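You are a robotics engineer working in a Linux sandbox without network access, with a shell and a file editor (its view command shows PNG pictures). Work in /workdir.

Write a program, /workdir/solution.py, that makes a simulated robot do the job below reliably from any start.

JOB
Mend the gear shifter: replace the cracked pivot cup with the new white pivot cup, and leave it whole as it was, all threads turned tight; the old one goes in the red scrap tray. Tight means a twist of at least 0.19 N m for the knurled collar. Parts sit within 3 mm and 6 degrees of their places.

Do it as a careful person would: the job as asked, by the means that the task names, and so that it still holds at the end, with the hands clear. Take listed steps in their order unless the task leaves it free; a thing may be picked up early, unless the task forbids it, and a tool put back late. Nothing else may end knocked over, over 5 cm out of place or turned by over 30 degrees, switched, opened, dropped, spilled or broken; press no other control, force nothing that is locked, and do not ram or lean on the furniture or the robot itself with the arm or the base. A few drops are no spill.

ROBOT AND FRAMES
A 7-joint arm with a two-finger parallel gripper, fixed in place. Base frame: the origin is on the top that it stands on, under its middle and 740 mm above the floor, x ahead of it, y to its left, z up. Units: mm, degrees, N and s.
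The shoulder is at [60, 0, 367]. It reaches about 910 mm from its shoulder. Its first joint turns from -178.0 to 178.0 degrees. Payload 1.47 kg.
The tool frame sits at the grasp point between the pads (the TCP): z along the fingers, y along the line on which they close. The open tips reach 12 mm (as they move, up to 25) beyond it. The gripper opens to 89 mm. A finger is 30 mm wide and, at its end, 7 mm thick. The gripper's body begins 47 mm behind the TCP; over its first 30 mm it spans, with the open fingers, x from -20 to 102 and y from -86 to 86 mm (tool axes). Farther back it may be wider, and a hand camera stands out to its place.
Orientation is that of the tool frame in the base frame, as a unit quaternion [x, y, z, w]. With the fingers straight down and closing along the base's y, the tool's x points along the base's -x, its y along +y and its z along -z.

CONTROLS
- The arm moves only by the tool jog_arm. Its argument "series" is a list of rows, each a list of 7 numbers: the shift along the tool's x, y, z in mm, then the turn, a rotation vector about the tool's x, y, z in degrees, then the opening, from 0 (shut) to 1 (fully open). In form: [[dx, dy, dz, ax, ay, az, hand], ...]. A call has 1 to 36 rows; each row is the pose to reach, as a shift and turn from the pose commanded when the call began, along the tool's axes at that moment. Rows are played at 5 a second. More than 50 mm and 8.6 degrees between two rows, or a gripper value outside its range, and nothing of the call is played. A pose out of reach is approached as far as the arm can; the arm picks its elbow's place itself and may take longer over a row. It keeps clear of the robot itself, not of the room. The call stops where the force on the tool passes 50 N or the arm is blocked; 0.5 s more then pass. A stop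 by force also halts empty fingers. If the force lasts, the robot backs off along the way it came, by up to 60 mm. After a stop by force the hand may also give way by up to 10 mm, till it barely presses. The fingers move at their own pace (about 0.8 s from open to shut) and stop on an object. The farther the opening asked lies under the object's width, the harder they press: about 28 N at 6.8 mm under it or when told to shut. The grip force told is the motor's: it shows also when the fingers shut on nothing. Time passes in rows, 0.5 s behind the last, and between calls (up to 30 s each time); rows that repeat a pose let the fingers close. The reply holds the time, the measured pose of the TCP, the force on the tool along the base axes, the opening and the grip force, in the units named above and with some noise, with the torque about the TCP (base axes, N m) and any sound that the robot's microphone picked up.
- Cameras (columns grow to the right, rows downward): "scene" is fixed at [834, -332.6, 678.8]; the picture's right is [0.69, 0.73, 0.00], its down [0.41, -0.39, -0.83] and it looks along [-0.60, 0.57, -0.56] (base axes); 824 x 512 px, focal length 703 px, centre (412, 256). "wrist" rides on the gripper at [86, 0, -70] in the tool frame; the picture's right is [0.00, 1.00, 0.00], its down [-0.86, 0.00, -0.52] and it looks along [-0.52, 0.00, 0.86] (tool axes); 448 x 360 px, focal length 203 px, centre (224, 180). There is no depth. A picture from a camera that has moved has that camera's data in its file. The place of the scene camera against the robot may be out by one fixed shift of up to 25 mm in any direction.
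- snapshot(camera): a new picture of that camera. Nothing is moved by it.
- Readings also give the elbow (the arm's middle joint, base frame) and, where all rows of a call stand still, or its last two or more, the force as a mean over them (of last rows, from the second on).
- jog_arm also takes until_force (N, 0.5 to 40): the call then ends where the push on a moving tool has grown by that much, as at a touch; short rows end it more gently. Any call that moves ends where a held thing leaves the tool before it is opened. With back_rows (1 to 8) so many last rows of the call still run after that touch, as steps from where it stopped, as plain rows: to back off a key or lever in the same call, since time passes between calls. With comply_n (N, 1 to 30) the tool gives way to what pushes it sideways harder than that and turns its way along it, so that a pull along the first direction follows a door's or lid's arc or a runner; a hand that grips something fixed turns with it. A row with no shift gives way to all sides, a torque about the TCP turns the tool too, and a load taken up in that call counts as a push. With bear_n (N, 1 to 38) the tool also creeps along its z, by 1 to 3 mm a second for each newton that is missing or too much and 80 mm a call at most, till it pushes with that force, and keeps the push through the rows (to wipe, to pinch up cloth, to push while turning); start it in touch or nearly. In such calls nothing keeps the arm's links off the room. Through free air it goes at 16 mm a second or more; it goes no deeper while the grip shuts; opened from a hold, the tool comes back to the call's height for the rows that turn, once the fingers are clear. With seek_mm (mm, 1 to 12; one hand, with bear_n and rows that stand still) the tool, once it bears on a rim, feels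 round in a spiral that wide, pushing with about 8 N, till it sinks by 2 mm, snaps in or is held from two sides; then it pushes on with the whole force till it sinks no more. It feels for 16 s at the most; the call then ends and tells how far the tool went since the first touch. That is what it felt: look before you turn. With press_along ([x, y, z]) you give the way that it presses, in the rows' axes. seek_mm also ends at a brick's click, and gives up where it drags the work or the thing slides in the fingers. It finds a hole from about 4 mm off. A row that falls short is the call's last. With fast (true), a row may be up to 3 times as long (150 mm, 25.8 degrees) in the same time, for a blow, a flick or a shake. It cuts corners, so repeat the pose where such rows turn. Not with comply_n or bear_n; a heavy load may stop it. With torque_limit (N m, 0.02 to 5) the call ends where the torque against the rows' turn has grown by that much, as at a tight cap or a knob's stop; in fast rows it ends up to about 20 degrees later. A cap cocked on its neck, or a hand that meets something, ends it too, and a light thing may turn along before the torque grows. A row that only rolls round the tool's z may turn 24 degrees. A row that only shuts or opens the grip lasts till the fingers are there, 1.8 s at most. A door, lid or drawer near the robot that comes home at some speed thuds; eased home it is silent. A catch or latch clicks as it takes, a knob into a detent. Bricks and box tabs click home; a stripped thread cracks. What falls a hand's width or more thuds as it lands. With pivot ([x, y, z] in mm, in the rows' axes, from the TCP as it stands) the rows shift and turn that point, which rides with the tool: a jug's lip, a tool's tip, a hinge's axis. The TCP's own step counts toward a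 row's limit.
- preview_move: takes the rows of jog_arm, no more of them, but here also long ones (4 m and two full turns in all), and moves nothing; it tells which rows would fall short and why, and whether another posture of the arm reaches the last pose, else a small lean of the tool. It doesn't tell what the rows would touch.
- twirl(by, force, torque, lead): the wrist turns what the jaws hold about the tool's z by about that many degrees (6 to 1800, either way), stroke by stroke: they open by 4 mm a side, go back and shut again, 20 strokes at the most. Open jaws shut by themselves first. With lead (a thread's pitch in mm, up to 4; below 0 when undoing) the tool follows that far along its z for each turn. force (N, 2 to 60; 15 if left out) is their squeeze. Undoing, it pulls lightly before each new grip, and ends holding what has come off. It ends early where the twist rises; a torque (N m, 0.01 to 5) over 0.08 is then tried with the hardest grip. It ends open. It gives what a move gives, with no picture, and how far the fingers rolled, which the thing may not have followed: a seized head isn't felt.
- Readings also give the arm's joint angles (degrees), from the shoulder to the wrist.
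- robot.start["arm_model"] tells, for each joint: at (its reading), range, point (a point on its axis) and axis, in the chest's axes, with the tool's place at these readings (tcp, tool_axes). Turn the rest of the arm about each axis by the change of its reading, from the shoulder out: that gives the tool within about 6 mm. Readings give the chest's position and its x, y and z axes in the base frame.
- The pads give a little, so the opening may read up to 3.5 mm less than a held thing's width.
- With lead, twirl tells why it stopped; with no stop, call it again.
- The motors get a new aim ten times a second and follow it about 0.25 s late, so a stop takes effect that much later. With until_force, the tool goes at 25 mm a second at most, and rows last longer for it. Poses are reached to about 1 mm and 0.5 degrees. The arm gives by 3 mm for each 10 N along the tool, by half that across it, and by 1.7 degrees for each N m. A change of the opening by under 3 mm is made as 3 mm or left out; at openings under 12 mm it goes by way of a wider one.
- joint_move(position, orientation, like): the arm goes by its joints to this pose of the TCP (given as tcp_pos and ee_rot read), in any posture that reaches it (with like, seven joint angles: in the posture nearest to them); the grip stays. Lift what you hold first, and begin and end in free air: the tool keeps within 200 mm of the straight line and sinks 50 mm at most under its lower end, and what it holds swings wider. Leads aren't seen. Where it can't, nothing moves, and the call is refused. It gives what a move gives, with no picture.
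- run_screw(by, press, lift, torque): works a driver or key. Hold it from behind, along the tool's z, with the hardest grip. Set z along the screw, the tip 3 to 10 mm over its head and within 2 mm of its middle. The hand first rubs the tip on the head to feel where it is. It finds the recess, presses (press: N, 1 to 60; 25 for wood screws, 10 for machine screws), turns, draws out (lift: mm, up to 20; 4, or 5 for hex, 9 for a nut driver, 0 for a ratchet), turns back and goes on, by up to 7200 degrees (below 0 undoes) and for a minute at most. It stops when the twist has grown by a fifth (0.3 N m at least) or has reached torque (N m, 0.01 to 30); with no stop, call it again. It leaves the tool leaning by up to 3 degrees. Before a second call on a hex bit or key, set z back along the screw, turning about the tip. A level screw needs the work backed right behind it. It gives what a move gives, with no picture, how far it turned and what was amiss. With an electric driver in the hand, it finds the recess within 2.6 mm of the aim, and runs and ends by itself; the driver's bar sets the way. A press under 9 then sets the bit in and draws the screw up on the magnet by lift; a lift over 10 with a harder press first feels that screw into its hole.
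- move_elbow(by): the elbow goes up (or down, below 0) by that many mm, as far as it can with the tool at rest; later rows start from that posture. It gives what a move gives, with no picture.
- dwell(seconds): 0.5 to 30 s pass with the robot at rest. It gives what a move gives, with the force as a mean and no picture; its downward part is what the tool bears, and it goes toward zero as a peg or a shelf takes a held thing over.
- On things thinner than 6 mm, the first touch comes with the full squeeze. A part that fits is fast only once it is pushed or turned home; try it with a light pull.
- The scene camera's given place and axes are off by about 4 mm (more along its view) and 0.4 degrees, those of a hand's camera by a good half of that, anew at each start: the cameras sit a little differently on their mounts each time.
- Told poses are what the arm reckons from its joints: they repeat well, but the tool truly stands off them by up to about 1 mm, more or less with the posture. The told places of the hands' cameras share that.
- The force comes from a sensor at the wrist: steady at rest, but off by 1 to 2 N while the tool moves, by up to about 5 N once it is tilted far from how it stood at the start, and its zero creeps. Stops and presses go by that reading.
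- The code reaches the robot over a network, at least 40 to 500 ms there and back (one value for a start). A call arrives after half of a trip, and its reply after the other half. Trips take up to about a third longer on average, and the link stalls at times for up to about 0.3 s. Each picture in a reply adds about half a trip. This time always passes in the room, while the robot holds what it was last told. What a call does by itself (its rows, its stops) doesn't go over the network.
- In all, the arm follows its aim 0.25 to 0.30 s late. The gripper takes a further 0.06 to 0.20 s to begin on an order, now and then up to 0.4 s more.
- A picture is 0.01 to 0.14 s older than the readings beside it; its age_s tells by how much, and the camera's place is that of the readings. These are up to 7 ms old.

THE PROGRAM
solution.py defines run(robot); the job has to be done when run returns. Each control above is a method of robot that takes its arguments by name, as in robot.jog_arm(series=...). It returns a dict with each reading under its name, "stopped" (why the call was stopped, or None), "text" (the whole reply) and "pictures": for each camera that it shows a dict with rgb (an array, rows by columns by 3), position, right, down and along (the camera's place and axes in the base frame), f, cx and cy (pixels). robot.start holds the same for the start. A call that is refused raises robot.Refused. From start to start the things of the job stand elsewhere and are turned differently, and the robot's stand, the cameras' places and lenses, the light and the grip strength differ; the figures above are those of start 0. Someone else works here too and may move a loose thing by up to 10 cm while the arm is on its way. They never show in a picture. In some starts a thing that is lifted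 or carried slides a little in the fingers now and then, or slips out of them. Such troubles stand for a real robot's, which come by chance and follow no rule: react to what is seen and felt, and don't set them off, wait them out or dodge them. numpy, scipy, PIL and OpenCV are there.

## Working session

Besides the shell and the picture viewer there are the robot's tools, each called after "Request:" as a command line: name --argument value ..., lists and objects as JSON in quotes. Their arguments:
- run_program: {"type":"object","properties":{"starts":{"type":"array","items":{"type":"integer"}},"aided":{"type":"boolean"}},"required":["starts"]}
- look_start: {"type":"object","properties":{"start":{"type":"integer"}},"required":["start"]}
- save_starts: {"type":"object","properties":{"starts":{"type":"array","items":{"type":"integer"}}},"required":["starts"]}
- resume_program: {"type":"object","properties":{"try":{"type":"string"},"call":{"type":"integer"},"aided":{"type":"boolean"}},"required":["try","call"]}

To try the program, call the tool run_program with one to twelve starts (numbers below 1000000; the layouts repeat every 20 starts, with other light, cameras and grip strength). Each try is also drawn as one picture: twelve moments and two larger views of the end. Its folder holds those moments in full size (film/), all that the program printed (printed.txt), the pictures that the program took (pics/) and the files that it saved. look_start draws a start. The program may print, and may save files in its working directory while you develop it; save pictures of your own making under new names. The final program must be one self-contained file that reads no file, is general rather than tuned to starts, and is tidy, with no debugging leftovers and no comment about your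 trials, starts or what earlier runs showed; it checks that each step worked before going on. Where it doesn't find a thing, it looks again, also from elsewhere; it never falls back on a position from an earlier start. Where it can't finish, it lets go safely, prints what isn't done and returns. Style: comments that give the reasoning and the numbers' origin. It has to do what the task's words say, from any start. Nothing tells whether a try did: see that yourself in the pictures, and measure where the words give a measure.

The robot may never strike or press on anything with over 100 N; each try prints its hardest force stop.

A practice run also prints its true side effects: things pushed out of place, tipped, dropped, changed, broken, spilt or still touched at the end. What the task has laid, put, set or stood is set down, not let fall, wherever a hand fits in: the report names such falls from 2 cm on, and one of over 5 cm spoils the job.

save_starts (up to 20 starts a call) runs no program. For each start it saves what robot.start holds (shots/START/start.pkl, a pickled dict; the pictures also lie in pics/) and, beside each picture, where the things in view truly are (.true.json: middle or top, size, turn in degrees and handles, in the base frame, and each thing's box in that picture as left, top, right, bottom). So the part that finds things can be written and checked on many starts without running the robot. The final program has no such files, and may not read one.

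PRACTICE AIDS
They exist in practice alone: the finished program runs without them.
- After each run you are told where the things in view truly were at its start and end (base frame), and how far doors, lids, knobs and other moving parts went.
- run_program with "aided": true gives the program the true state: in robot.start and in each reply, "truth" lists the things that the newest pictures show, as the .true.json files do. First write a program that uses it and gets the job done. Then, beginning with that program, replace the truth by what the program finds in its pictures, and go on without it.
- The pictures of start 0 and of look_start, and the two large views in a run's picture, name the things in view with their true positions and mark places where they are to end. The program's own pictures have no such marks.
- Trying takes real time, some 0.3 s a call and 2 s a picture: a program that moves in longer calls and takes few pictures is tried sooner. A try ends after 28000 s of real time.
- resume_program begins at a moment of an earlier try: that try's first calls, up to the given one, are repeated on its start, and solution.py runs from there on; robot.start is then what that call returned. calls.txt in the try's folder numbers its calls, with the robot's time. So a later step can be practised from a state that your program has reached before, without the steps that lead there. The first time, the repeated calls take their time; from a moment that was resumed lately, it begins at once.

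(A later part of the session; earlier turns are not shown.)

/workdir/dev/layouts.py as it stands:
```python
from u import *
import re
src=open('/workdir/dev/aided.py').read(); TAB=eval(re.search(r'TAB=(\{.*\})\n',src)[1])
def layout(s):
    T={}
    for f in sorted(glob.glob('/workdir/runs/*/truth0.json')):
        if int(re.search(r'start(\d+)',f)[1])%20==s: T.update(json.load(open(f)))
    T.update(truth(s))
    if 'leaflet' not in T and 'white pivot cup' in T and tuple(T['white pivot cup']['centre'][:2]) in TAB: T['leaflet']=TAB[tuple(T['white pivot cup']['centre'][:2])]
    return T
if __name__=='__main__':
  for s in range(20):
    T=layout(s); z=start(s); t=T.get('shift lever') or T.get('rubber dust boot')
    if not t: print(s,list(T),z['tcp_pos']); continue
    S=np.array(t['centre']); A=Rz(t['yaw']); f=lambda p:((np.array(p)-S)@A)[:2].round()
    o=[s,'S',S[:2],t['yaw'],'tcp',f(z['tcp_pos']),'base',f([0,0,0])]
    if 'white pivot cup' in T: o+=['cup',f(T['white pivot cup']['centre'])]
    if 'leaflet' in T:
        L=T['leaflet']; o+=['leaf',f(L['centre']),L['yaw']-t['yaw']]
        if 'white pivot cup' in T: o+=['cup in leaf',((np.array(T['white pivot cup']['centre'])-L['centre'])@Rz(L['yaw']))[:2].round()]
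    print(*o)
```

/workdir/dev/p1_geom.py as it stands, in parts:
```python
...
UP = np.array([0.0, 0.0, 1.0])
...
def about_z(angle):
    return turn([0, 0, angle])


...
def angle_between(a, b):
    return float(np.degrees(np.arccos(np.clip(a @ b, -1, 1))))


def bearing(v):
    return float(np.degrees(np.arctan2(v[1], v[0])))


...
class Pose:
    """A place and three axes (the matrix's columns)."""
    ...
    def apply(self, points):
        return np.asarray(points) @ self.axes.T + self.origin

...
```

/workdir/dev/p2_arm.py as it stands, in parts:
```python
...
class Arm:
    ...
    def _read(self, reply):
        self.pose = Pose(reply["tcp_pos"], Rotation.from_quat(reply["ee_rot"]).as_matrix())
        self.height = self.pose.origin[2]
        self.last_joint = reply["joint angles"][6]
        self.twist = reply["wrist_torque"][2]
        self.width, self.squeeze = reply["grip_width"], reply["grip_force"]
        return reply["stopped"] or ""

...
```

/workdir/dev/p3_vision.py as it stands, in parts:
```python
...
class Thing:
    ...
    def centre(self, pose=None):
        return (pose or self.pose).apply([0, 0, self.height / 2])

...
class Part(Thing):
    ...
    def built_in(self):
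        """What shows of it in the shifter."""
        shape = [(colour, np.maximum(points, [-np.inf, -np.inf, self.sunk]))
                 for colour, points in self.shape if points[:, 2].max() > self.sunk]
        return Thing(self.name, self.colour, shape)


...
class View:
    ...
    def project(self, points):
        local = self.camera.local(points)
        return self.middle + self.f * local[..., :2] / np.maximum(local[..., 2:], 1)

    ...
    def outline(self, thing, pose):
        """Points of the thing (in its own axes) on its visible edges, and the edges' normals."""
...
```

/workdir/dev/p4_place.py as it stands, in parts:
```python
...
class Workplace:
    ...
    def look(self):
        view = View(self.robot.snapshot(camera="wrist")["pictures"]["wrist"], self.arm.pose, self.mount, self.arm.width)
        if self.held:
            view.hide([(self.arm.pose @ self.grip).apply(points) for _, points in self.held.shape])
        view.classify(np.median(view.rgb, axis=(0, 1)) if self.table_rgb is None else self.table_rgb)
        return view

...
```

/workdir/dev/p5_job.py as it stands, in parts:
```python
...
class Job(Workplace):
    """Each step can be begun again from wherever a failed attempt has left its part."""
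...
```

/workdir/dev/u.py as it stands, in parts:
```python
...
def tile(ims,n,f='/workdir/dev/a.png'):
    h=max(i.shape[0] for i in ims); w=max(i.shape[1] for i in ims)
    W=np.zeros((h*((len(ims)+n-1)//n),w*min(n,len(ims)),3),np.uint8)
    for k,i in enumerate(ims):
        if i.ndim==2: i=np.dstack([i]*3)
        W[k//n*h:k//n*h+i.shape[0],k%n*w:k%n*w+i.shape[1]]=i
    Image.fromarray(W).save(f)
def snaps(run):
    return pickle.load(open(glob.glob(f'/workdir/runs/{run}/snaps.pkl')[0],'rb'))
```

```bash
        room = np.min([distance_to(self.known() + [self.table_edge], spots + z * UP) for z in (10, 80, 150)], axis=0)
        costs = (np.linalg.norm(spots - self.housing.pose.origin, axis=1) / 10 - np.minimum(room, 110)) / 3
        chosen = []
        for i in np.argsort(costs):
            if len(chosen) < 6 and all(flat_distance(spots[i], spot) > 70 for _, spot in chosen):
                chosen.append((costs[i], spots[i]))
        return chosen

    def park(self):
        """Set the held part aside: upright if the hand can lean that far, else on its side."""
        part, lean = self.held, self.righting_lean(self.grip)
        upright = -38 < lean < 63
        if part is self.lever and upright:
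            return self.stand_lever()
        hand = self.placing(self.free_spots(), lean if upright else lean - 90 * np.sign(lean))
        self.travel(self.hover(hand, []))
        self.lower(hand)
        self.let_go(part, hand @ self.grip)

    def approach(self, thing, placing):
        """Bring the held part over a loose thing, which may have been moved; returns placing()."""
        for _ in range(ATTEMPTS):
            planned, hand = thing.centre(), placing()
            self.travel(self.hover(hand, [thing]).raised(20))
            if not self.sight(thing):
                self.search(thing)
            elif flat_distance(thing.centre(), planned) < 8:
                return hand.shifted(thing.centre() - planned)
        raise Failed(f"the {thing.name} does not stay in its place")

    def stand_lever(self):
        """Upright, the lever keeps its seat ring. If the hand has no room at the holder, the hole
        of the parked collar serves as well."""
        def placing(stand):
            floor = stand.pose.origin + (4 if stand is self.holder else 0) * UP
            return self.placing([(0, floor)], but=[stand])

        for stand in self.known([thing for thing in self.things if thing not in (self.holder, self.collar)]):
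            try:
                placing(stand)
            except Failed:
                continue
            hand = self.approach(stand, lambda: placing(stand))
            self.lower(hand, seek=True)
            self.let_go(self.lever, hand @ self.grip)
            if stand is self.collar:                    # its wide hole lets the lever lean
                self.search(self.lever)
            return
        raise Failed("there is nothing in reach to stand the lever in")

    # ---- the thread

    def regrip_collar(self, roll):
        """The collar stays on its thread while the hand turns back."""
        collar = self.collar
        self.arm.set_opening(collar.width + 12)
        self.arm.roll_to(roll)
        self.arm.line(hand_pose(collar.pose.apply([0, 0, collar.pinch + PAD]), roll))
        if not self.arm.grip(collar.width):
            raise Failed("the collar is not between the fingers")

    def turn_collar(self, roll, **options):
        before = self.arm.roll()
        stopped = self.arm.roll_to(roll, LEAD, **options)
        height = self.collar.pose.origin[2] - LEAD * (self.arm.roll() - before) / 360
        self.collar.pose = Pose(at_height(self.collar.pose.origin, max(height, self.collar.seat)))
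        return stopped

    def unscrew(self):
        """Four turns take six strokes. After each, a light pull tells whether the collar is free."""
        for _ in range(10):
            self.turn_collar(-STROKE)
            level = self.arm.aim
            if not self.arm.line(level.raised(8), step=1, until_force=5):
                return
            self.arm.line(level)
            self.regrip_collar(STROKE)
        raise Failed("the collar does not come off its thread")

    def screw(self):
        """Run the collar down until it resists, then tighten it in steps of 3 degrees (0.05 N m)."""
        for _ in range(10):
            if self.turn_collar(STROKE, torque_limit=0.2):
                break
            self.regrip_collar(-STROKE)
        else:
            raise Failed("the collar does not take its thread")
        self.regrip_collar(0)
        for _ in range(25):
            self.arm.roll_to(self.arm.roll() + 3)
            if self.arm.twist > TIGHT:
                return
        raise Failed("the collar does not get tight")

    # ---- the steps

    def remove(self, part):
        self.take(part)
        self.park()

    def scrap(self, part):
        def placing():
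            """The middle of the tray's floor, or as near to that as the arm reaches."""
            return self.placing([(np.hypot(x, y) / 5, self.tray.pose.apply([x, y, 4]))
                                 for x in (0, 22, -22, 44, -44) for y in (0, 16, -16)])

        self.take_straight(part)
        try:
            placing()
        except Failed:                                  # a hand that leans outward reaches farther
            self.park()
            self.take(part, leans=[33])
        hand = self.approach(self.tray, placing)
        self.lower(hand)
        self.let_go(part, hand @ self.grip)
        if np.any(np.abs(self.tray.pose.local(part.centre())) > [68, 52, 30]):
            raise Failed(f"the {part.name} is not in the tray")

    def install(self, part):
        self.take_straight(part)
        threaded = part is self.collar
        seat = at_height(self.housing.pose.origin, part.seat + 4 * LEAD * threaded)
        pile = self.pile(seat)
        hand = self.placing([(0, seat)], rolls=[-STROKE] if threaded else ROLLS, but=pile)
        self.travel(self.hover(hand, pile))
        # Squeezed, the boot binds on the lever's shaft 11 mm up; let go, it slides home.
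        self.lower(hand, slack=20 if part is self.boot else 9, seek=True)
        if threaded:
            self.held, part.pose = None, Pose(seat)
            self.screw()
        self.let_go(part, Pose(at_height(seat, part.seat)))
        if not self.on_shifter(part) or part.pose.origin[2] != part.seat:
            raise Failed(f"the {part.name} is not in its seat")

    def regroup(self):
        """After a failed attempt: get the hand free and empty, and know where its part is."""
        arm, part = self.arm, self.held
        if part and arm.held_width is not None:
            arm.line(self.hover(arm.aim, self.pile(arm.aim.apply([0, 0, PAD]))), step=5, until_force=15)
            return self.park()
        self.held = None
        if part:
            place = at_height(part.centre(arm.pose @ self.grip), 0)
            part.pose = part.resting(place, np.eye(3))
        arm.set_opening(part.opening if part else min(arm.width + 20, FULL_OPENING))
        arm.line(overhead(arm.aim, max(arm.height, 215)), step=12)
        if part:
            if flat_distance(place, self.housing.pose.origin) < 10:     # it may have dropped into its seat
                part.pose = Pose(at_height(self.housing.pose.origin, part.seat))
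                if self.sight(part):
                    return
            self.search(part)

    def persist(self, step, *arguments):
        for attempt in range(ATTEMPTS):
            try:
                if attempt:
                    self.regroup()
                return step(*arguments)
            except (Failed, self.robot.Refused) as trouble:
                print(f"Attempt {attempt + 1} failed: {trouble}.")
                if attempt == ATTEMPTS - 1:
                    raise

    def withdraw(self):
        """Leave the hand empty and well above the work; what it holds is set down first."""
        arm = self.arm
        if self.held and arm.held_width is not None:
            arm.to_height(0, step=3, until_force=4)
        arm.set_opening(min(arm.width + 20, FULL_OPENING))
        arm.line(overhead(arm.aim, max(arm.height, 320)))

    def mend(self):
        steps = [("find the shifter, the white cup and the tray", self.survey),
                 ("take off the dust boot", self.remove, self.boot),
                 ("unscrew the collar", self.remove, self.collar),
                 ("lift out the lever with its seat ring", self.remove, self.lever),
                 ("put the cracked cup in the scrap tray", self.scrap, self.old_cup),
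                 ("put in the white cup", self.install, self.new_cup),
                 ("put back the lever with its seat ring", self.install, self.lever),
                 ("screw the collar on tight", self.install, self.collar),
                 ("put back the dust boot", self.install, self.boot)]
        try:
            while steps:
                self.persist(*steps[0][1:])
                print(f"Done: {steps.pop(0)[0]}.")
        except (Failed, self.robot.Refused):
            print("Not done: " + "; ".join(step[0] for step in steps) + ".")
        self.withdraw()


def run(robot):
    Job(robot).mend()
E
cat > log.py <<'E'


# ---- development log
import pickle as _pk, time as _time, builtins as _b, traceback as _tb
_STD=('time','tcp_pos','ee_rot','force','wrist_torque','grip_width','grip_force','joint angles','elbow','chest position','chest axes',"joints allow a turn about the tool's z of",'mean force')
_LF=open('log.txt','w')
def _p(*a): _b.print(*a,file=_LF,flush=True)
def print(*a):
    _p('>>>',*a)
    if not str(a[0]).startswith('Done') or 'back the dust' in a[0]: _b.print(*a)
def _ps(p):
    if p is None: return 'None'
    return '%s tilt %.1f yaw %.0f'%(p.origin.round(1).tolist(),angle_between(p.axis,UP),bearing(p.axis if abs(p.axis[2])<.9999 else p.axes[:,0]))
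class _Log:
    def __init__(s,robot): s._r=robot; s.start=robot.start; s.Refused=robot.Refused; s.n=0; s.last=robot.start; s.seen={}; s.snaps=[]; s.truth={}
    def __getattr__(s,name):
        f=getattr(s._r,name)
        def call(**kw):
            s.n+=1
            try: r=f(**kw)
            except s.Refused as e: _p(f'#{s.n}',name,'REFUSED',e); raise
            if name=='snapshot':
                s.snaps.append(dict(n=s.n,cam=kw['camera'],pic=r['pictures'][kw['camera']],truth=r.get('truth'),last={k:v for k,v in s.last.items() if k not in('pictures','truth')}))
                _p(f'#{s.n} snap {len(s.snaps)-1}',kw['camera'])
                for t in r.get('truth') or []:
                    s.truth[t['name']]=t
                    v=(t.get('centre'),t.get('yaw'),t.get('tilt'),t.get('foot_top_z'))
                    if s.seen.get(t['name'])!=v and t['name']!='scrap': _p('      T',t['name'],*v)
                    s.seen[t['name']]=v
            elif 'tcp_pos' in r:
                s.last=r; R=Rotation.from_quat(r['ee_rot']).as_matrix(); y,l=yaw_and_lean(R)
                _p(f'#{s.n}',name[:5],{k:v for k,v in kw.items() if k not in('series','position','orientation','like')} or '','t',r['time'],r['tcp_pos'],'yaw %.0f lean %.0f %.0f'%(y,l[0],l[1]),'F',r.get('mean force',r['force']),'Tz',r['wrist_torque'][2],'w',r['grip_width'],r['grip_force'],'q',[round(q) for q in r['joint angles']],*[l[:110] for l in r['text'].split('\n') if l.split(':')[0] not in _STD])
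            else: _p(f'#{s.n}',name,r['text'][:300])
            return r
        return call
_bf=best_fit
def best_fit(thing,guesses,views,*a,**k):
    p,q=_bf(thing,guesses,views,*a,**k); _p('   FIT',thing.name,len(views),'views',_ps(p),'q %.2f'%q); return p,q
_rm=roomiest
def roomiest(options,gap_of):
    t=_time.process_time()
    try: b=_rm(options,gap_of)
    except Failed: _p('   PLAN none'); raise
    _p('   PLAN',(b.origin.round(1).tolist(),'roll %.0f'%roll_of(b),yaw_and_lean(b.axes)[1].round().tolist()) if isinstance(b,Pose) else [round(x) for x in b],'gap %.0f'%gap_of(b),'%.1fs'%(_time.process_time()-t)); return b
_cal=calibrate
def calibrate(sh,v,m):
    r=_cal(sh,v,m); _p('   CAL',_ps(sh.pose),(m.inverse()@r[0]).origin.round(1),'%.2f'%r[1]); return r
def _wrap(name):
    f=getattr(Job,name)
    def g(s,*a,**k):
        _p('  >',name,*[x.name for x in a if isinstance(x,Thing)]); r=f(s,*a,**k)
        if name in('inspect','search'): _p('  <',name,r,_ps(a[0].pose))
        return r
    setattr(Job,name,g)
for _n in ('pick','park','lower','let_go','inspect','search','regroup','screw','unscrew','find'): _wrap(_n)
_lk=Job.look
def _look(s):
    v=_lk(s); P=lambda p: p and (p.origin,p.axes)
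    s.robot.snaps[-1]['state']=dict(mount=P(s.mount),rgb=s.table_rgb,poses={t.name:P(t.pose) for t in s.things},held=s.held and s.held.name,grip=P(s.grip)); return v
Job.look=_look
_run=run
def run(robot):
    L=_Log(robot); t=_time.process_time()
    try: _run(L)
    except Exception: print(_tb.format_exc()[-900:])
    finally:
        _pk.dump(dict(start=dict(robot.start),snaps=L.snaps),open('snaps.pkl','wb')); print('cpu',round(_time.process_time()-t),'snaps',len(L.snaps))
E
cat > build.sh <<'E'
#!/bin/bash
cd /workdir/dev; cat p1_geom.py p2_arm.py p3_vision.py p4_place.py p5_job.py "$@" > ../solution.py; python3 -m py_compile ../solution.py; wc -l ../solution.py
E
chmod +x build.sh; ./build.sh log.py; df -h /workdir | tail -1; du -sh ../runs
```

```text
1437 ../solution.py
/dev/vda        252G  2.5G   79G   3% /
1000M	../runs
```

Request:
run_program --starts '[21,22,34,47]' --aided true

```text
start 21: the program ran to its end; ended at 601 s after 320 calls; force stops 0; side effects: none; picture: runs/011_start21/film.png
truly, at the start (base frame, mm): white pivot cup middle [471.0, 189.0, 15.0], turned 19.0 degrees; shift lever middle [330.0, 90.0, 102.0], turned 0.0 degrees; rubber dust boot middle [330.0, 90.0, 121.0], turned 0.0 degrees; knurled collar middle [330.0, 90.0, 94.0], turned 0.0 degrees; scrap top [10.0, 360.0, 4.0], turned 0.0 degrees; leaflet middle [458.0, 348.0, 133.0], turned 5.0 degrees; lever holder middle [600.0, 110.0, 20.0], turned 0.0 degrees
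truly, at the end (base frame, mm): shift lever middle [330.0, 90.0, 102.0], turned 0.0 degrees; rubber dust boot middle [330.0, 90.0, 121.0], turned 0.0 degrees; knurled collar middle [330.0, 90.0, 94.0], turned -134.0 degrees; cracked pivot cup middle [9.0, 361.0, 19.0], turned 77.0 degrees; scrap top [10.0, 360.0, 4.0], turned 0.0 degrees; leaflet middle [458.0, 348.0, 133.0], turned 5.0 degrees; lever holder middle [600.0, 110.0, 20.0], turned 0.0 degrees
Done: put back the dust boot.
cpu 25 snaps 48

start 22: the program ran to its end; ended at 619 s after 437 calls; force stops 0; side effects: none; picture: runs/011_start22/film.png
truly, at the start (base frame, mm): white pivot cup middle [541.0, 140.0, 15.0], turned 7.0 degrees; shift lever middle [380.0, 40.0, 102.0], turned 0.0 degrees; rubber dust boot middle [380.0, 40.0, 121.0], turned 0.0 degrees; knurled collar middle [380.0, 40.0, 94.0], turned 0.0 degrees; scrap top [60.0, 310.0, 4.0], turned 0.0 degrees; leaflet middle [420.0, 420.0, 133.0], turned -2.0 degrees
truly, at the end (base frame, mm): white pivot cup middle [563.0, -51.0, 15.0], turned -111.0 degrees; shift lever middle [650.0, 60.0, 68.0], turned -1.0 degrees; blue seat ring middle [650.0, 60.0, 67.0], turned -1.0 degrees; rubber dust boot middle [377.0, 205.0, 21.0], turned 26.0 degrees; knurled collar middle [638.0, 206.0, 18.0], turned 109.0 degrees; cracked pivot cup middle [59.0, 312.0, 19.0], turned 83.0 degrees; scrap top [60.0, 310.0, 4.0], turned 0.0 degrees; lever holder middle [650.0, 60.0, 20.0], turned 0.0 degrees
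Attempt 1 failed: the white cup could not be gripped.
Attempt 2 failed: the white cup could not be gripped.
Attempt 3 failed: the white cup could not be gripped.
Attempt 4 failed: the white cup could not be gripped.
Attempt 5 failed: the white cup could not be gripped.
Not done: put in the white cup; put back the lever with its seat ring; screw the collar on tight; put back the dust boot.
cpu 32 snaps 86

start 34: the program ran to its end; ended at 669 s after 296 calls; force stops 0; side effects: none; picture: runs/011_start34/film.png
truly, at the start (base frame, mm): white pivot cup middle [739.0, -33.0, 15.0], turned 51.0 degrees; shift lever middle [262.0, -134.0, 102.0], turned -45.0 degrees; rubber dust boot middle [262.0, -134.0, 121.0], turned -45.0 degrees; knurled collar middle [262.0, -134.0, 94.0], turned -45.0 degrees; scrap top [226.0, 283.0, 4.0], turned -45.0 degrees; leaflet middle [493.0, 88.0, 133.0], turned -42.0 degrees; lever holder middle [467.0, -311.0, 20.0], turned -45.0 degrees
truly, at the end (base frame, mm): shift lever middle [262.0, -135.0, 102.0], turned -45.0 degrees; rubber dust boot middle [261.0, -134.0, 121.0], turned -46.0 degrees; knurled collar middle [262.0, -134.0, 94.0], turned -176.0 degrees; cracked pivot cup middle [228.0, 282.0, 19.0], turned 2.0 degrees; scrap top [226.0, 283.0, 4.0], turned -45.0 degrees; leaflet middle [493.0, 88.0, 133.0], turned -42.0 degrees; lever holder middle [467.0, -311.0, 20.0], turned -45.0 degrees
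Done: put back the dust boot.
cpu 39 snaps 42

start 47: the program ran to its end; ended at 757 s after 375 calls; force stops 0; side effects: none; picture: runs/011_start47/film.png
truly, at the start (base frame, mm): white pivot cup middle [227.0, -255.0, 15.0], turned 160.0 degrees; shift lever middle [470.0, 110.0, 102.0], turned 180.0 degrees; rubber dust boot middle [470.0, 110.0, 121.0], turned -180.0 degrees; knurled collar middle [470.0, 110.0, 94.0], turned 180.0 degrees; scrap top [790.0, -160.0, 4.0], turned -180.0 degrees; leaflet middle [486.0, -268.0, 133.0], turned -178.0 degrees; red scrap tray middle [790.0, -160.0, 15.0], turned -180.0 degrees
truly, at the end (base frame, mm): shift lever middle [470.0, 110.0, 102.0], turned 180.0 degrees; rubber dust boot middle [470.0, 110.0, 121.0], turned 179.0 degrees; knurled collar middle [470.0, 110.0, 94.0], turned 44.0 degrees; cracked pivot cup middle [747.0, -160.0, 19.0], turned 167.0 degrees; scrap top [790.0, -160.0, 4.0], turned -180.0 degrees; lever holder middle [200.0, 90.0, 20.0], turned -180.0 degrees; leaflet middle [486.0, -268.0, 133.0], turned -178.0 degrees
Attempt 1 failed: the shifter is not where it first seemed to be.
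Done: put back the dust boot.
cpu 68 snaps 64
```

```bash
cd /workdir/runs; grep -v '^#[0-9]* jo' 011_start22/log.txt | cut -c1-170 | sed -n 1,260p
```

```text
   PLAN [480, 0] gap 344 0.0s
#4 snap 0 wrist
      T white pivot cup [541.0, 140.0, 15.0] 7.0 0 [0.0, 29.0]
      T shift lever [380.0, 40.0, 102.0] 0.0 0 [37.0, 166.0]
      T rubber dust boot [380.0, 40.0, 121.0] 0.0 0 [100.0, 142.0]
      T knurled collar [380.0, 40.0, 94.0] 0.0 0 [76.0, 112.0]
      T leaflet [420.0, 420.0, 133.0] -2.0 0 [0.0, 265.0]
#6 snap 1 wrist
#8 snap 2 wrist
   FIT shifter 3 views [377.0, 36.3, 0.0] tilt 0.0 yaw -180 q 0.68
   PLAN [480, 0] gap 255 0.0s
#11 snap 3 wrist
#13 snap 4 wrist
#15 snap 5 wrist
#17 snap 6 wrist
#19 snap 7 wrist
#21 snap 8 wrist
   FIT shifter 6 views [383.1, 38.1, 0.0] tilt 0.0 yaw 0 q 0.56
  > find leaflet
   FIT leaflet 6 views [424.1, 419.0, 0.0] tilt 0.0 yaw -2 q 0.67
   PLAN [480, 0] gap 202 0.1s
#26 snap 9 wrist
      T lever holder [650.0, 60.0, 20.0] 0.0 0 [0.0, 40.0]
#28 snap 10 wrist
#30 snap 11 wrist
#32 snap 12 wrist
   CAL [380.4, 40.1, 0.0] tilt 0.0 yaw -0 [ 3.5 -0.7  0.8] 0.87
  > find scrap tray
   FIT scrap tray 6 views [62.9, 309.3, 0.0] tilt 0.0 yaw -180 q 0.85
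  > find lever holder
   FIT lever holder 6 views [650.3, 60.1, 0.0] tilt 0.0 yaw -0 q 0.87
  > find white cup
   FIT white cup 6 views [542.4, 140.4, 29.0] tilt 180.0 yaw 0 q 0.70
>>> Done: find the shifter, the white cup and the tray.
  > pick dust boot
   PLAN ([380.4, 40.1, 126.0], 'roll 0', [0.0, 0.0, 0.0]) gap 64 0.5s
   PLAN [217, 0] gap 45 0.1s
#37 snap 13 wrist
   FIT dust boot 1 views [380.4, 40.1, 100.8] tilt 0.0 yaw 0 q 0.84
#40 snap 14 wrist
      T red scrap tray [60.0, 310.0, 15.0] 0.0 0 [0.0, 30.0]
   FIT dust boot 1 views [380.4, 40.1, 100.4] tilt 0.0 yaw 0 q 0.80
  > park
   PLAN ([377.1, 205.4, 26.0], 'roll 0', [0.0, 0.0, 0.0]) gap 26 0.3s
   PLAN [252, 0] gap 60 0.1s
  > lower
  > let_go dust boot
#52 snap 15 wrist
      T rubber dust boot [377.0, 205.0, 21.0] 26.0 0 [0.0, 42.0]
   FIT dust boot 1 views [376.9, 205.6, 0.0] tilt 0.0 yaw 26 q 0.87
>>> Done: take off the dust boot.
  > pick collar
   PLAN ([380.4, 40.1, 123.0], 'roll 0', [0.0, 0.0, 0.0]) gap 61 0.6s
   PLAN [252, 0] gap 66 0.1s
#58 snap 16 wrist
   FIT collar 1 views [380.4, 40.1, 76.7] tilt 0.0 yaw 0 q 0.70
#61 snap 17 wrist
      T blue seat ring [380.0, 40.0, 101.0] 0.0 0 [95.0, 107.0]
   FIT collar 1 views [380.4, 40.1, 76.3] tilt 0.0 yaw 0 q 0.67
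  > unscrew
  > park
   PLAN ([637.1, 205.4, 47.0], 'roll 0', [0.0, 0.0, 0.0]) gap 55 0.1s
   PLAN [273, 0] gap 60 0.1s
  > lower
  > let_go collar
#117 snap 18 wrist
      T knurled collar [638.0, 206.0, 18.0] 109.0 0 [0.0, 36.0]
   FIT collar 1 views [638.2, 205.6, 0.0] tilt 0.0 yaw 12 q 0.76
>>> Done: unscrew the collar.
  > pick lever
   PLAN ([380.4, 40.1, 142.5], 'roll 0', [0.0, 0.0, 0.0]) gap 80 0.5s
   PLAN [252, 0] gap 61 0.1s
#123 snap 19 wrist
      T cracked pivot cup [380.0, 40.0, 81.0] 0.0 0 [66.0, 95.0]
   FIT lever 1 views [380.4, 40.1, 37.5] tilt 0.0 yaw 0 q 0.67
#126 snap 20 wrist
   FIT lever 1 views [380.4, 40.1, 38.1] tilt 0.0 yaw 0 q 0.75
  > park
   PLAN ([650.3, 60.1, 109.0], 'roll 0', [0.0, 0.0, 0.0]) gap 107 0.1s
   PLAN ([650.3, 60.1, 109.0], 'roll 0', [0.0, 0.0, 0.0]) gap 107 0.1s
   PLAN [260, 0] gap 60 0.1s
#134 snap 21 wrist
      T shift lever [650.0, 60.0, 149.0] -1.0 0 [85.0, 213.0]
      T blue seat ring [650.0, 60.0, 148.0] -1.0 0 [142.0, 154.0]
   FIT lever holder 1 views [650.3, 59.9, 0.0] tilt 0.0 yaw -0 q 0.87
  > lower
  > let_go lever
#139 snap 22 wrist
      T shift lever [650.0, 60.0, 68.0] -1.0 0 [4.0, 133.0]
      T blue seat ring [650.0, 60.0, 67.0] -1.0 0 [61.0, 73.0]
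   FIT lever 1 views [649.6, 59.7, 4.0] tilt 0.0 yaw -1 q 0.61
>>> Done: lift out the lever with its seat ring.
  > pick cracked cup
   PLAN ([380.4, 40.1, 111.0], 'roll 0', [0.0, 0.0, 0.0]) gap 113 0.5s
   PLAN [183, 0] gap 34 0.0s
#144 snap 23 wrist
   FIT cracked cup 1 views [380.4, 40.1, 67.6] tilt 0.0 yaw 0 q 0.63
#147 snap 24 wrist
   FIT cracked cup 1 views [380.4, 40.1, 67.2] tilt 0.0 yaw 0 q 0.54
   PLAN ([62.9, 309.3, 49.0], 'roll 0', [0.0, 0.0, 0.0]) gap 28 0.2s
   PLAN ([62.9, 309.3, 49.0], 'roll 0', [0.0, 0.0, 0.0]) gap 28 0.2s
   PLAN [206, 0] gap 60 0.1s
#155 snap 25 wrist
      T cracked pivot cup [63.0, 308.0, 98.0] 83.0 0 [84.0, 113.0]
   FIT scrap tray 1 views [59.0, 312.7, 0.0] tilt 0.0 yaw 180 q 0.79
  > lower
  > let_go cracked cup
#160 snap 26 wrist
      T cracked pivot cup [59.0, 312.0, 19.0] 83.0 0 [4.0, 33.0]
   FIT cracked cup 1 views [58.9, 312.2, 4.0] tilt 0.0 yaw 82 q 0.76
>>> Done: put the cracked cup in the scrap tray.
  > pick white cup
   PLAN ([545.0, 151.0, 41.8], 'roll -59', [-0.0, -33.0, 0.0]) gap 31 0.7s
   PLAN [179, 0] gap 35 0.1s
#166 snap 27 wrist
   FIT white cup 1 views [541.1, 137.6, 29.0] tilt 180.0 yaw 0 q 0.54
#169 snap 28 wrist
   FIT white cup 1 views [540.4, 137.7, 29.0] tilt 180.0 yaw 0 q 0.64
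  > park
   PLAN ([535.8, -71.7, 26.0], 'roll -47', [-0.0, 57.0, -0.0]) gap 14 3.0s
   PLAN [137, 0] gap 52 0.1s
  > lower
  > let_go white cup
#181 snap 29 wrist
      T white pivot cup [556.0, -54.0, 15.0] -51.0 90 [-5.0, 35.0]
   FIT white cup 1 views [544.5, -63.6, 15.1] tilt 90.0 yaw 39 q 0.77
  > pick white cup
   PLAN ([563.9, -47.9, 35.1], 'roll -44', [0.0, 0.0, 0.0]) gap 20 0.3s
   PLAN [130, 0] gap 59 0.1s
#187 snap 30 wrist
   FIT white cup 1 views [544.2, -64.0, 15.1] tilt 90.0 yaw 40 q 0.69
#190 snap 31 wrist
   FIT white cup 1 views [543.1, -64.6, 15.1] tilt 90.0 yaw 39 q 0.64
  > park
   PLAN ([506.4, 230.2, 35.1], 'roll 0', [0.0, 0.0, 0.0]) gap 45 0.1s
   PLAN [130, 0] gap 56 0.1s
  > lower
  > let_go white cup
#202 snap 32 wrist
      T white pivot cup [499.0, 228.0, 15.0] -62.0 90 [-5.0, 36.0]
   FIT white cup 1 views [485.1, 220.5, 15.1] tilt 90.0 yaw 28 q 0.65
  > pick white cup
   PLAN ([514.8, 236.0, 33.2], 'roll -0', [-0.0, -25.0, 0.0]) gap 21 0.1s
   PLAN [95, 0] gap 43 0.0s
#207 snap 33 wrist
   FIT white cup 1 views [484.7, 219.9, 15.1] tilt 90.0 yaw 28 q 0.67
#210 snap 34 wrist
   FIT white cup 1 views [483.1, 219.0, 15.1] tilt 90.0 yaw 28 q 0.56
  > park
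   PLAN ([574.8, -61.5, 33.2], 'roll 14', [-0.0, -25.0, 0.0]) gap 36 0.2s
   PLAN [163, 0] gap 40 0.1s
  > lower
  > let_go white cup
#222 snap 35 wrist
      T white pivot cup [563.0, -51.0, 15.0] -111.0 90 [-6.0, 36.0]
   FIT white cup 1 views [547.7, -45.5, 15.1] tilt 90.0 yaw -21 q 0.65
  > pick white cup
   PLAN ([581.2, -58.4, 31.9], 'roll 15', [0.0, -33.0, -0.0]) gap 21 0.1s
   PLAN [92, 0] gap 40 0.0s
#227 snap 36 wrist
   FIT white cup 1 views [547.4, -45.1, 15.1] tilt 90.0 yaw -21 q 0.65
#230 snap 37 wrist
   FIT white cup 1 views [529.7, -39.1, 15.1] tilt 90.0 yaw -18 q 0.33
   PLAN ([580.9, -58.1, 31.9], 'roll 15', [-0.0, -33.0, 0.0]) gap 21 0.1s
   PLAN [92, 0] gap 40 0.0s
#235 snap 38 wrist
   FIT white cup 1 views [547.4, -45.3, 15.1] tilt 90.0 yaw -21 q 0.64
#238 snap 39 wrist
   FIT white cup 1 views [532.6, -40.1, 15.1] tilt 90.0 yaw -19 q 0.38
   PLAN ([580.9, -58.3, 31.9], 'roll 15', [0.0, -33.0, -0.0]) gap 21 0.1s
   PLAN [92, 0] gap 40 0.0s
#243 snap 40 wrist
   FIT white cup 1 views [547.5, -45.4, 15.1] tilt 90.0 yaw -21 q 0.65
#246 snap 41 wrist
   FIT white cup 1 views [545.0, -42.5, 15.1] tilt 90.0 yaw -25 q 0.28
   PLAN ([580.9, -58.5, 31.9], 'roll 15', [0.0, -33.0, 0.0]) gap 21 0.1s
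   PLAN [92, 0] gap 40 0.0s
#251 snap 42 wrist
   FIT white cup 1 views [547.7, -45.3, 15.1] tilt 90.0 yaw -22 q 0.65
#254 snap 43 wrist
   FIT white cup 1 views [528.6, -36.8, 15.1] tilt 90.0 yaw -26 q 0.32
   PLAN ([581.1, -58.5, 31.9], 'roll 15', [0.0, -33.0, -0.0]) gap 21 0.1s
   PLAN [92, 0] gap 40 0.0s
#259 snap 44 wrist
   FIT white cup 1 views [547.4, -45.4, 15.1] tilt 90.0 yaw -21 q 0.64
#262 snap 45 wrist
   FIT white cup 1 views [528.7, -37.9, 15.1] tilt 90.0 yaw -19 q 0.30
>>> Attempt 1 failed: the white cup could not be gripped.
  > regroup
  > pick white cup
   PLAN ([580.8, -58.4, 31.9], 'roll 15', [0.0, -33.0, -0.0]) gap 21 0.1s
   PLAN [215, 0] gap 111 0.0s
#270 snap 46 wrist
   FIT white cup 1 views [547.4, -45.3, 15.1] tilt 90.0 yaw -22 q 0.62
#273 snap 47 wrist
   FIT white cup 1 views [531.3, -39.3, 15.1] tilt 90.0 yaw -19 q 0.38
   PLAN ([580.8, -58.5, 31.9], 'roll 15', [-0.0, -33.0, -0.0]) gap 21 0.1s
   PLAN [92, 0] gap 40 0.0s
#278 snap 48 wrist
   FIT white cup 1 views [547.6, -45.4, 15.1] tilt 90.0 yaw -21 q 0.65
#281 snap 49 wrist
   FIT white cup 1 views [526.1, -35.7, 15.1] tilt 90.0 yaw -24 q 0.33
   PLAN ([581.1, -58.4, 31.9], 'roll 15', [-0.0, -33.0, 0.0]) gap 21 0.1s
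   PLAN [92, 0] gap 40 0.0s
#286 snap 50 wrist
   FIT white cup 1 views [547.4, -45.2, 15.1] tilt 90.0 yaw -21 q 0.67
#289 snap 51 wrist
   FIT white cup 1 views [525.7, -37.3, 15.1] tilt 90.0 yaw -19 q 0.35
   PLAN ([580.8, -58.2, 31.9], 'roll 15', [-0.0, -33.0, 0.0]) gap 21 0.1s
   PLAN [92, 0] gap 40 0.0s
#294 snap 52 wrist
   FIT white cup 1 views [547.4, -45.1, 15.1] tilt 90.0 yaw -21 q 0.62
#297 snap 53 wrist
   FIT white cup 1 views [525.6, -37.2, 15.1] tilt 90.0 yaw -18 q 0.35
   PLAN ([580.8, -58.2, 31.9], 'roll 15', [0.0, -33.0, 0.0]) gap 21 0.1s
   PLAN [92, 0] gap 40 0.0s
#302 snap 54 wrist
   FIT white cup 1 views [547.8, -45.3, 15.1] tilt 90.0 yaw -21 q 0.65
#305 snap 55 wrist
   FIT white cup 1 views [525.5, -37.7, 15.1] tilt 90.0 yaw -17 q 0.37
>>> Attempt 2 failed: the white cup could not be gripped.
  > regroup
  > pick white cup
   PLAN ([581.2, -58.4, 31.9], 'roll 15', [0.0, -33.0, -0.0]) gap 21 0.1s
   PLAN [215, 0] gap 111 0.0s
#313 snap 56 wrist
   FIT white cup 1 views [547.4, -45.3, 15.1] tilt 90.0 yaw -21 q 0.63
#316 snap 57 wrist
   FIT white cup 1 views [526.6, -35.3, 15.1] tilt 90.0 yaw -27 q 0.33
   PLAN ([580.8, -58.4, 31.9], 'roll 15', [0.0, -33.0, 0.0]) gap 21 0.1s
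   PLAN [92, 0] gap 40 0.0s
#321 snap 58 wrist
   FIT white cup 1 views [547.8, -45.8, 15.1] tilt 90.0 yaw -21 q 0.67
#324 snap 59 wrist
   FIT white cup 1 views [526.9, -35.8, 15.1] tilt 90.0 yaw -26 q 0.33
   PLAN ([581.3, -58.6, 31.9], 'roll 15', [-0.0, -33.0, 0.0]) gap 21 0.1s
   PLAN [92, 0] gap 40 0.0s
#329 snap 60 wrist
   FIT white cup 1 views [547.5, -45.2, 15.1] tilt 90.0 yaw -22 q 0.65
#332 snap 61 wrist
   FIT white cup 1 views [531.8, -39.8, 15.1] tilt 90.0 yaw -19 q 0.37
   PLAN ([580.9, -58.4, 31.9], 'roll 15', [-0.0, -33.0, 0.0]) gap 21 0.1s
   PLAN [92, 0] gap 40 0.0s
#337 snap 62 wrist
   FIT white cup 1 views [547.5, -45.2, 15.1] tilt 90.0 yaw -21 q 0.65
#340 snap 63 wrist
   FIT white cup 1 views [532.5, -39.7, 15.1] tilt 90.0 yaw -19 q 0.37
   PLAN ([580.9, -58.3, 31.9], 'roll 15', [-0.0, -33.0, 0.0]) gap 21 0.1s
   PLAN [92, 0] gap 40 0.0s
#345 snap 64 wrist
   FIT white cup 1 views [547.5, -45.4, 15.1] tilt 90.0 yaw -21 q 0.65
#348 snap 65 wrist
   FIT white cup 1 views [525.0, -37.7, 15.1] tilt 90.0 yaw -17 q 0.37
>>> Attempt 3 failed: the white cup could not be gripped.
  > regroup
  > pick white cup
   PLAN ([581.0, -58.2, 31.9], 'roll 15', [0.0, -33.0, -0.0]) gap 21 0.1s
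   PLAN [215, 0] gap 111 0.0s
#356 snap 66 wrist
   FIT white cup 1 views [547.3, -45.4, 15.1] tilt 90.0 yaw -21 q 0.64
```

```bash
cd /workdir/runs; grep -v '^#[0-9]* jo\|snap' 011_start47/log.txt | cut -c1-170 | sed -n 1,175p
```

```text
   PLAN [480, 0] gap 329 0.0s
      T white pivot cup [227.0, -255.0, 15.0] 160.0 0 [0.0, 29.0]
      T shift lever [470.0, 110.0, 102.0] 180.0 0 [37.0, 166.0]
      T rubber dust boot [470.0, 110.0, 121.0] -180.0 0 [100.0, 142.0]
      T knurled collar [470.0, 110.0, 94.0] 180.0 0 [76.0, 112.0]
      T leaflet [486.0, -268.0, 133.0] -178.0 0 [0.0, 265.0]
   FIT shifter 3 views [470.4, 104.4, 0.0] tilt 0.0 yaw -1 q 0.56
   PLAN [480, 0] gap 275 0.0s
   FIT shifter 6 views [470.1, 107.7, 0.0] tilt 0.0 yaw 1 q 0.47
>>> Attempt 1 failed: the shifter is not where it first seemed to be.
  > regroup
   PLAN [480, 0] gap 283 0.0s
   FIT shifter 3 views [473.5, 108.6, 0.0] tilt 0.0 yaw -0 q 0.51
   PLAN [480, 0] gap 280 0.0s
   FIT shifter 6 views [469.9, 105.8, 0.0] tilt 0.0 yaw -0 q 0.49
  > find leaflet
   FIT leaflet 6 views [486.0, -268.2, 0.0] tilt 0.0 yaw -179 q 0.60
   PLAN [480, 0] gap 281 0.0s
      T lever holder [200.0, 90.0, 20.0] -180.0 0 [0.0, 40.0]
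   CAL [470.0, 109.6, 0.0] tilt 0.0 yaw -0 [3.7 0.8 3.4] 0.79
  > find scrap tray
   FIT scrap tray 6 views [789.2, -161.8, 0.0] tilt 0.0 yaw 180 q 0.77
  > find lever holder
   FIT lever holder 6 views [199.0, 91.7, 0.0] tilt 0.0 yaw 0 q 0.67
  > find white cup
   FIT white cup 6 views [239.6, -265.7, 15.1] tilt 90.0 yaw 162 q 0.63
>>> Done: find the shifter, the white cup and the tray.
  > pick dust boot
   PLAN ([470.0, 109.6, 126.0], 'roll 0', [0.0, 0.0, 0.0]) gap 64 0.5s
   PLAN [217, 0] gap 44 0.1s
   FIT dust boot 1 views [470.0, 109.6, 100.3] tilt 0.0 yaw 0 q 0.82
      T red scrap tray [790.0, -160.0, 15.0] -180.0 0 [0.0, 30.0]
   FIT dust boot 1 views [470.0, 109.6, 100.1] tilt 0.0 yaw 0 q 0.81
  > park
   PLAN ([673.1, 88.3, 26.0], 'roll 0', [0.0, 0.0, 0.0]) gap 26 0.7s
   PLAN [252, 0] gap 60 0.1s
  > lower
  > let_go dust boot
      T rubber dust boot [674.0, 89.0, 21.0] 173.0 0 [0.0, 42.0]
   FIT dust boot 1 views [673.4, 88.2, 0.0] tilt 0.0 yaw -7 q 0.84
>>> Done: take off the dust boot.
  > pick collar
   PLAN ([470.0, 109.6, 123.0], 'roll 0', [0.0, 0.0, 0.0]) gap 61 0.5s
   PLAN [217, 0] gap 38 0.0s
   FIT collar 1 views [470.0, 109.6, 76.4] tilt 0.0 yaw 0 q 0.65
      T blue seat ring [470.0, 110.0, 101.0] -180.0 0 [95.0, 107.0]
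   FIT collar 1 views [470.0, 109.6, 76.7] tilt 0.0 yaw 0 q 0.68
  > unscrew
  > park
   PLAN ([613.1, -51.7, 47.0], 'roll 0', [0.0, 0.0, 0.0]) gap 61 0.1s
   PLAN [273, 0] gap 60 0.1s
  > lower
  > let_go collar
      T knurled collar [613.0, -51.0, 18.0] -108.0 0 [0.0, 36.0]
   FIT collar 1 views [613.1, -51.2, 0.0] tilt 0.0 yaw -20 q 0.70
>>> Done: unscrew the collar.
  > pick lever
   PLAN ([470.0, 109.6, 142.5], 'roll 0', [0.0, 0.0, 0.0]) gap 80 0.5s
   PLAN [252, 0] gap 60 0.1s
      T cracked pivot cup [470.0, 110.0, 81.0] -180.0 0 [66.0, 95.0]
   FIT lever 1 views [470.0, 109.6, 37.5] tilt 0.0 yaw 0 q 0.67
   FIT lever 1 views [470.0, 109.6, 37.5] tilt 0.0 yaw 0 q 0.72
  > park
   PLAN none
   PLAN ([613.1, -51.2, 105.0], 'roll 0', [0.0, 0.0, 0.0]) gap 99 0.0s
   PLAN ([613.1, -51.2, 105.0], 'roll 0', [0.0, 0.0, 0.0]) gap 99 0.1s
   PLAN [260, 0] gap 60 0.1s
      T shift lever [613.0, -50.0, 146.0] 160.0 0 [81.0, 210.0]
      T blue seat ring [613.0, -50.0, 144.0] 160.0 0 [138.0, 151.0]
   FIT collar 1 views [613.5, -51.3, 0.0] tilt 0.0 yaw -20 q 0.73
  > lower
  > let_go lever
      T shift lever [613.0, -51.0, 64.0] 160.0 0 [0.0, 129.0]
      T blue seat ring [613.0, -51.0, 63.0] 160.0 0 [57.0, 69.0]
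   FIT lever 1 views [613.4, -51.3, 0.0] tilt 0.0 yaw -20 q 0.66
  > search lever
  > inspect lever
   PLAN ([613.4, -51.3, 174.2], 'roll -100', [0.0, 0.0, 0.0]) gap 23 0.1s
   PLAN [214, 0] gap 61 0.1s
   PLAN ([613.4, -51.3, 174.2], 'roll 0', [0.0, 0.0, 0.0]) gap 23 0.1s
   PLAN [209, 0] gap 56 0.1s
   PLAN ([613.4, -51.3, 174.2], 'roll 100', [0.0, 0.0, 0.0]) gap 23 0.1s
   PLAN [209, 0] gap 56 0.1s
   FIT lever 3 views [596.0, -111.2, 60.0] tilt 90.0 yaw 74 q 0.26
  < inspect False [613.4, -51.3, 0.0] tilt 0.0 yaw -20
   PLAN [480, 0] gap 231 0.0s
   FIT lever 3 views [612.4, -50.4, 0.0] tilt 0.0 yaw 0 q 0.64
  > inspect lever
   PLAN ([612.4, -50.4, 174.2], 'roll -100', [0.0, 0.0, 0.0]) gap 22 0.1s
   PLAN [480, 0] gap 274 0.0s
   PLAN ([612.4, -50.4, 174.2], 'roll 0', [0.0, 0.0, 0.0]) gap 22 0.1s
   PLAN [209, 0] gap 56 0.1s
   PLAN ([612.4, -50.4, 174.2], 'roll 100', [0.0, 0.0, 0.0]) gap 22 0.1s
   PLAN [209, 0] gap 56 0.1s
   FIT lever 3 views [613.0, -51.2, 0.2] tilt 0.0 yaw 0 q 0.67
  < inspect True [613.0, -51.2, 0.2] tilt 0.0 yaw 0
  < search None [613.0, -51.2, 0.2] tilt 0.0 yaw 0
>>> Done: lift out the lever with its seat ring.
  > pick cracked cup
   PLAN ([470.0, 109.6, 111.0], 'roll 0', [0.0, 0.0, 0.0]) gap 120 0.3s
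   PLAN [209, 0] gap 57 0.1s
   FIT cracked cup 1 views [470.0, 109.6, 67.1] tilt 0.0 yaw 0 q 0.55
   FIT cracked cup 1 views [470.0, 109.6, 67.1] tilt 0.0 yaw 0 q 0.49
   PLAN ([745.2, -161.8, 49.0], 'roll -15', [0.0, 0.0, 0.0]) gap 8 10.6s
   PLAN ([745.2, -161.8, 49.0], 'roll -15', [0.0, 0.0, 0.0]) gap 8 11.1s
   PLAN [206, 0] gap 32 0.1s
      T cracked pivot cup [745.0, -162.0, 99.0] 167.0 0 [84.0, 113.0]
   FIT scrap tray 1 views [790.5, -160.8, 0.0] tilt 0.0 yaw 180 q 0.61
  > lower
  > let_go cracked cup
      T cracked pivot cup [747.0, -160.0, 19.0] 167.0 0 [4.0, 33.0]
   FIT cracked cup 1 views [745.9, -160.5, 4.0] tilt 0.0 yaw -13 q 0.74
>>> Done: put the cracked cup in the scrap tray.
  > pick white cup
   PLAN ([205.4, -254.9, 31.9], 'roll 137', [-0.0, -33.0, 0.0]) gap 21 0.2s
   PLAN [319, 0] gap 38 1.0s
   FIT white cup 1 views [243.0, -262.8, 15.1] tilt 90.0 yaw 157 q 0.39
  > search white cup
  > inspect white cup
   PLAN ([225.8, -261.3, 175.1], 'roll 135', [0.0, 0.0, 0.0]) gap 19 0.3s
   PLAN [245, 0] gap 41 0.1s
   PLAN ([225.8, -261.3, 255.1], 'roll -35', [0.0, 0.0, 0.0]) gap 45 0.3s
   PLAN [255, 0] gap 16 2.1s
   PLAN ([291.8, -161.1, 125.1], 'roll -100', [0.0, 0.0, 0.0]) gap 31 0.3s
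   PLAN [255, 0] gap 36 0.1s
   FIT white cup 3 views [226.4, -255.5, 3.2] tilt 0.0 yaw 0 q 0.67
  < inspect True [226.4, -255.5, 3.2] tilt 0.0 yaw 0
  < search None [226.4, -255.5, 3.2] tilt 0.0 yaw 0
   PLAN ([218.0, -256.0, 46.3], 'roll 119', [0.0, -25.0, -0.0]) gap 30 3.8s
   PLAN [160, -100] gap 33 0.6s
   FIT white cup 1 views [224.2, -255.4, 3.2] tilt 0.0 yaw 0 q 0.63
   FIT white cup 1 views [223.2, -255.6, 3.2] tilt 0.0 yaw 0 q 0.55
  > park
   PLAN ([421.4, -73.4, 43.1], 'roll 0', [0.0, -25.0, 0.0]) gap 45 0.1s
   PLAN [211, 100] gap 35 0.9s
  > lower
  > let_go white cup
      T white pivot cup [411.0, -71.0, 15.0] -33.0 0 [0.0, 29.0]
   FIT white cup 1 views [411.0, -71.0, 0.0] tilt 0.0 yaw 165 q 0.77
  > pick white cup
   PLAN ([411.0, -71.0, 45.0], 'roll 0', [0.0, 0.0, 0.0]) gap 55 0.4s
   PLAN [110, 0] gap 55 0.0s
   FIT white cup 1 views [411.1, -70.9, 0.0] tilt 0.0 yaw 165 q 0.77
   FIT white cup 1 views [410.6, -71.1, 0.0] tilt 0.0 yaw 165 q 0.74
   PLAN ([470.0, 109.6, 111.0], 'roll 0', [0.0, 0.0, 0.0]) gap 121 0.1s
   PLAN [171, 0] gap 41 0.0s
  > lower
  > let_go white cup
      T white pivot cup [470.0, 110.0, 81.0] -5.0 0 [66.0, 95.0]
   FIT white cup 1 views [470.0, 109.6, 66.2] tilt 0.0 yaw 0 q 0.73
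>>> Done: put in the white cup.
  > pick lever
   PLAN ([613.0, -51.2, 105.2], 'roll 0', [0.0, 0.0, 0.0]) gap 80 0.4s
   PLAN [215, 0] gap 60 0.1s
   FIT lever 1 views [613.2, -51.0, 0.2] tilt 0.0 yaw 0 q 0.64
   FIT lever 1 views [612.5, -51.4, 0.2] tilt 0.0 yaw 0 q 0.66
   PLAN ([470.0, 109.6, 142.5], 'roll 0', [0.0, 0.0, 0.0]) gap 151 0.0s
   PLAN [260, 0] gap 60 0.1s
  > lower
  > let_go lever
      T shift lever [470.0, 110.0, 102.0] 180.0 0 [37.0, 166.0]
      T blue seat ring [470.0, 110.0, 101.0] 180.0 0 [95.0, 107.0]
   FIT lever 1 views [470.0, 109.6, 36.8] tilt 0.0 yaw 0 q 0.66
>>> Done: put back the lever with its seat ring.
  > pick collar
   PLAN ([613.5, -51.3, 47.0], 'roll 0', [0.0, 0.0, 0.0]) gap 61 0.4s
   PLAN [252, 0] gap 66 0.1s
   FIT collar 1 views [613.3, -51.3, 0.0] tilt 0.0 yaw -20 q 0.67
   FIT collar 1 views [612.3, -51.6, 0.0] tilt 0.0 yaw -20 q 0.70
   PLAN ([470.0, 109.6, 129.0], 'roll -128', [0.0, 0.0, 0.0]) gap 67 0.1s
   PLAN [273, 0] gap 60 0.1s
  > lower
  > screw
  > let_go collar
      T knurled collar [470.0, 110.0, 94.0] 44.0 0 [76.0, 112.0]
```

```bash
cd /workdir/dev; cat > core.py <<'E'
import os; os.environ['OPENBLAS_NUM_THREADS']='1'
for f in ('p1_geom','p2_arm','p3_vision','p4_place','p5_job'): exec(compile(open(f'/workdir/dev/{f}.py').read(),f,'exec'))
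from u import *
from layouts import layout
import time,sys
np.set_printoptions(suppress=True,linewidth=170,precision=2)
def tpose(t): return Pose([*t['centre'][:2],t.get('foot_top_z',[0])[0]],about_z(t['yaw']))
def ps(p): return 'None' if p is None else '%s tilt %.1f yaw %.0f'%(p.origin.round(1).tolist(),angle_between(p.axis,UP),bearing(p.axis if abs(p.axis[2])<.9999 else p.axes[:,0]))
def draw(v,*tp,k=1,crop=None):
    im=cv2.resize(v.raw,None,fx=k,fy=k,interpolation=cv2.INTER_CUBIC)
    for t,p in tp:
        if p is not None:
            for a in v.project(p.apply(v.outline(t,p)[0]))*k: cv2.circle(im,tuple(int(x) for x in a),0 if k<4 else 1,(0,255,0),-1)
    return cut(v,im,crop,k) if crop is not None else im
def cut(v,im,c,k,h=150):
    u=v.project(c)*k; return cv2.getRectSubPix(im,(2*h,2*h),(float(u[0]),float(u[1])))
def cmap(v,c,k=1,crop=None):
    im=cv2.resize((v.colours[c]*255*(.3+.7*v.free)).astype(np.uint8),None,fx=k,fy=k); return cut(v,im,crop,k) if crop is not None else im
class Fake:
    def __init__(s,run):
        d=snaps(run); s.start=d['start']; s.D=d['snaps']; s.job=Job(s)
    def snapshot(s,camera): return {'pictures':{camera:s.D[s.i]['pic']}}
    def at(s,i):
        s.i=i; j=s.job; sn=s.D[i]; st=sn['state']; P=lambda p: p and Pose(*p)
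        j.arm._read(sn['last']); j.arm.aim=j.arm.pose; j.arm.opening=j.arm.width; j.mount=P(st['mount']); j.table_rgb=st['rgb']; j.grip=P(st['grip']); j.held=None
        for t in j.things:
            t.pose=P(st['poses'].get(t.name))
            if t.name==st['held']: j.held=t
        return j
    def view(s,i):
        v=s.at(i).look(); v.raw=s.D[i]['pic']['rgb']; return v
E
grep -h -B1 "FIT cracked" ../runs/011_start47/log.txt ../runs/011_start22/log.txt | grep -v "  T " | cut -c1-100; grep -n "snap\|FIT cracked" ../runs/011_start47/log.txt | grep -B1 cracked
cat > o3.py <<'E'
from core import *
ims=[]
for r,I in (('011_start22',(23,24)),('011_start47',(41,42))):
    F=Fake(r)
    for i in I:
        v=F.view(i); t=F.job.old_cup; c=t.centre()+10*UP; ims+=[draw(v,k=3,crop=c),draw(v,(t.built_in(),t.pose),k=3,crop=c),cmap(v,'brown',3,c)]
F=Fake('011_start22')
for i in (27,28,36,37):
    v=F.view(i); t=F.job.new_cup; c=t.centre(); ims+=[draw(v,k=3,crop=c),draw(v,(t,t.pose),k=3,crop=c),cmap(v,'pale',3,c)]
tile(ims,6)
E
python3 o3.py
```

```text
#203 snap 41 wrist
   FIT cracked cup 1 views [470.0, 109.6, 67.1] tilt 0.0 yaw 0 q 0.55
--
#206 snap 42 wrist
   FIT cracked cup 1 views [470.0, 109.6, 67.1] tilt 0.0 yaw 0 q 0.49
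--
   FIT cracked cup 1 views [745.9, -160.5, 4.0] tilt 0.0 yaw -13 q 0.74
--
#144 snap 23 wrist
   FIT cracked cup 1 views [380.4, 40.1, 67.6] tilt 0.0 yaw 0 q 0.63
--
#147 snap 24 wrist
   FIT cracked cup 1 views [380.4, 40.1, 67.2] tilt 0.0 yaw 0 q 0.54
--
   FIT cracked cup 1 views [58.9, 312.2, 4.0] tilt 0.0 yaw 82 q 0.76
304:#203 snap 41 wrist
305:   FIT cracked cup 1 views [470.0, 109.6, 67.1] tilt 0.0 yaw 0 q 0.55
308:#206 snap 42 wrist
309:   FIT cracked cup 1 views [470.0, 109.6, 67.1] tilt 0.0 yaw 0 q 0.49
--
329:#219 snap 44 wrist
331:   FIT cracked cup 1 views [745.9, -160.5, 4.0] tilt 0.0 yaw -13 q 0.74
```

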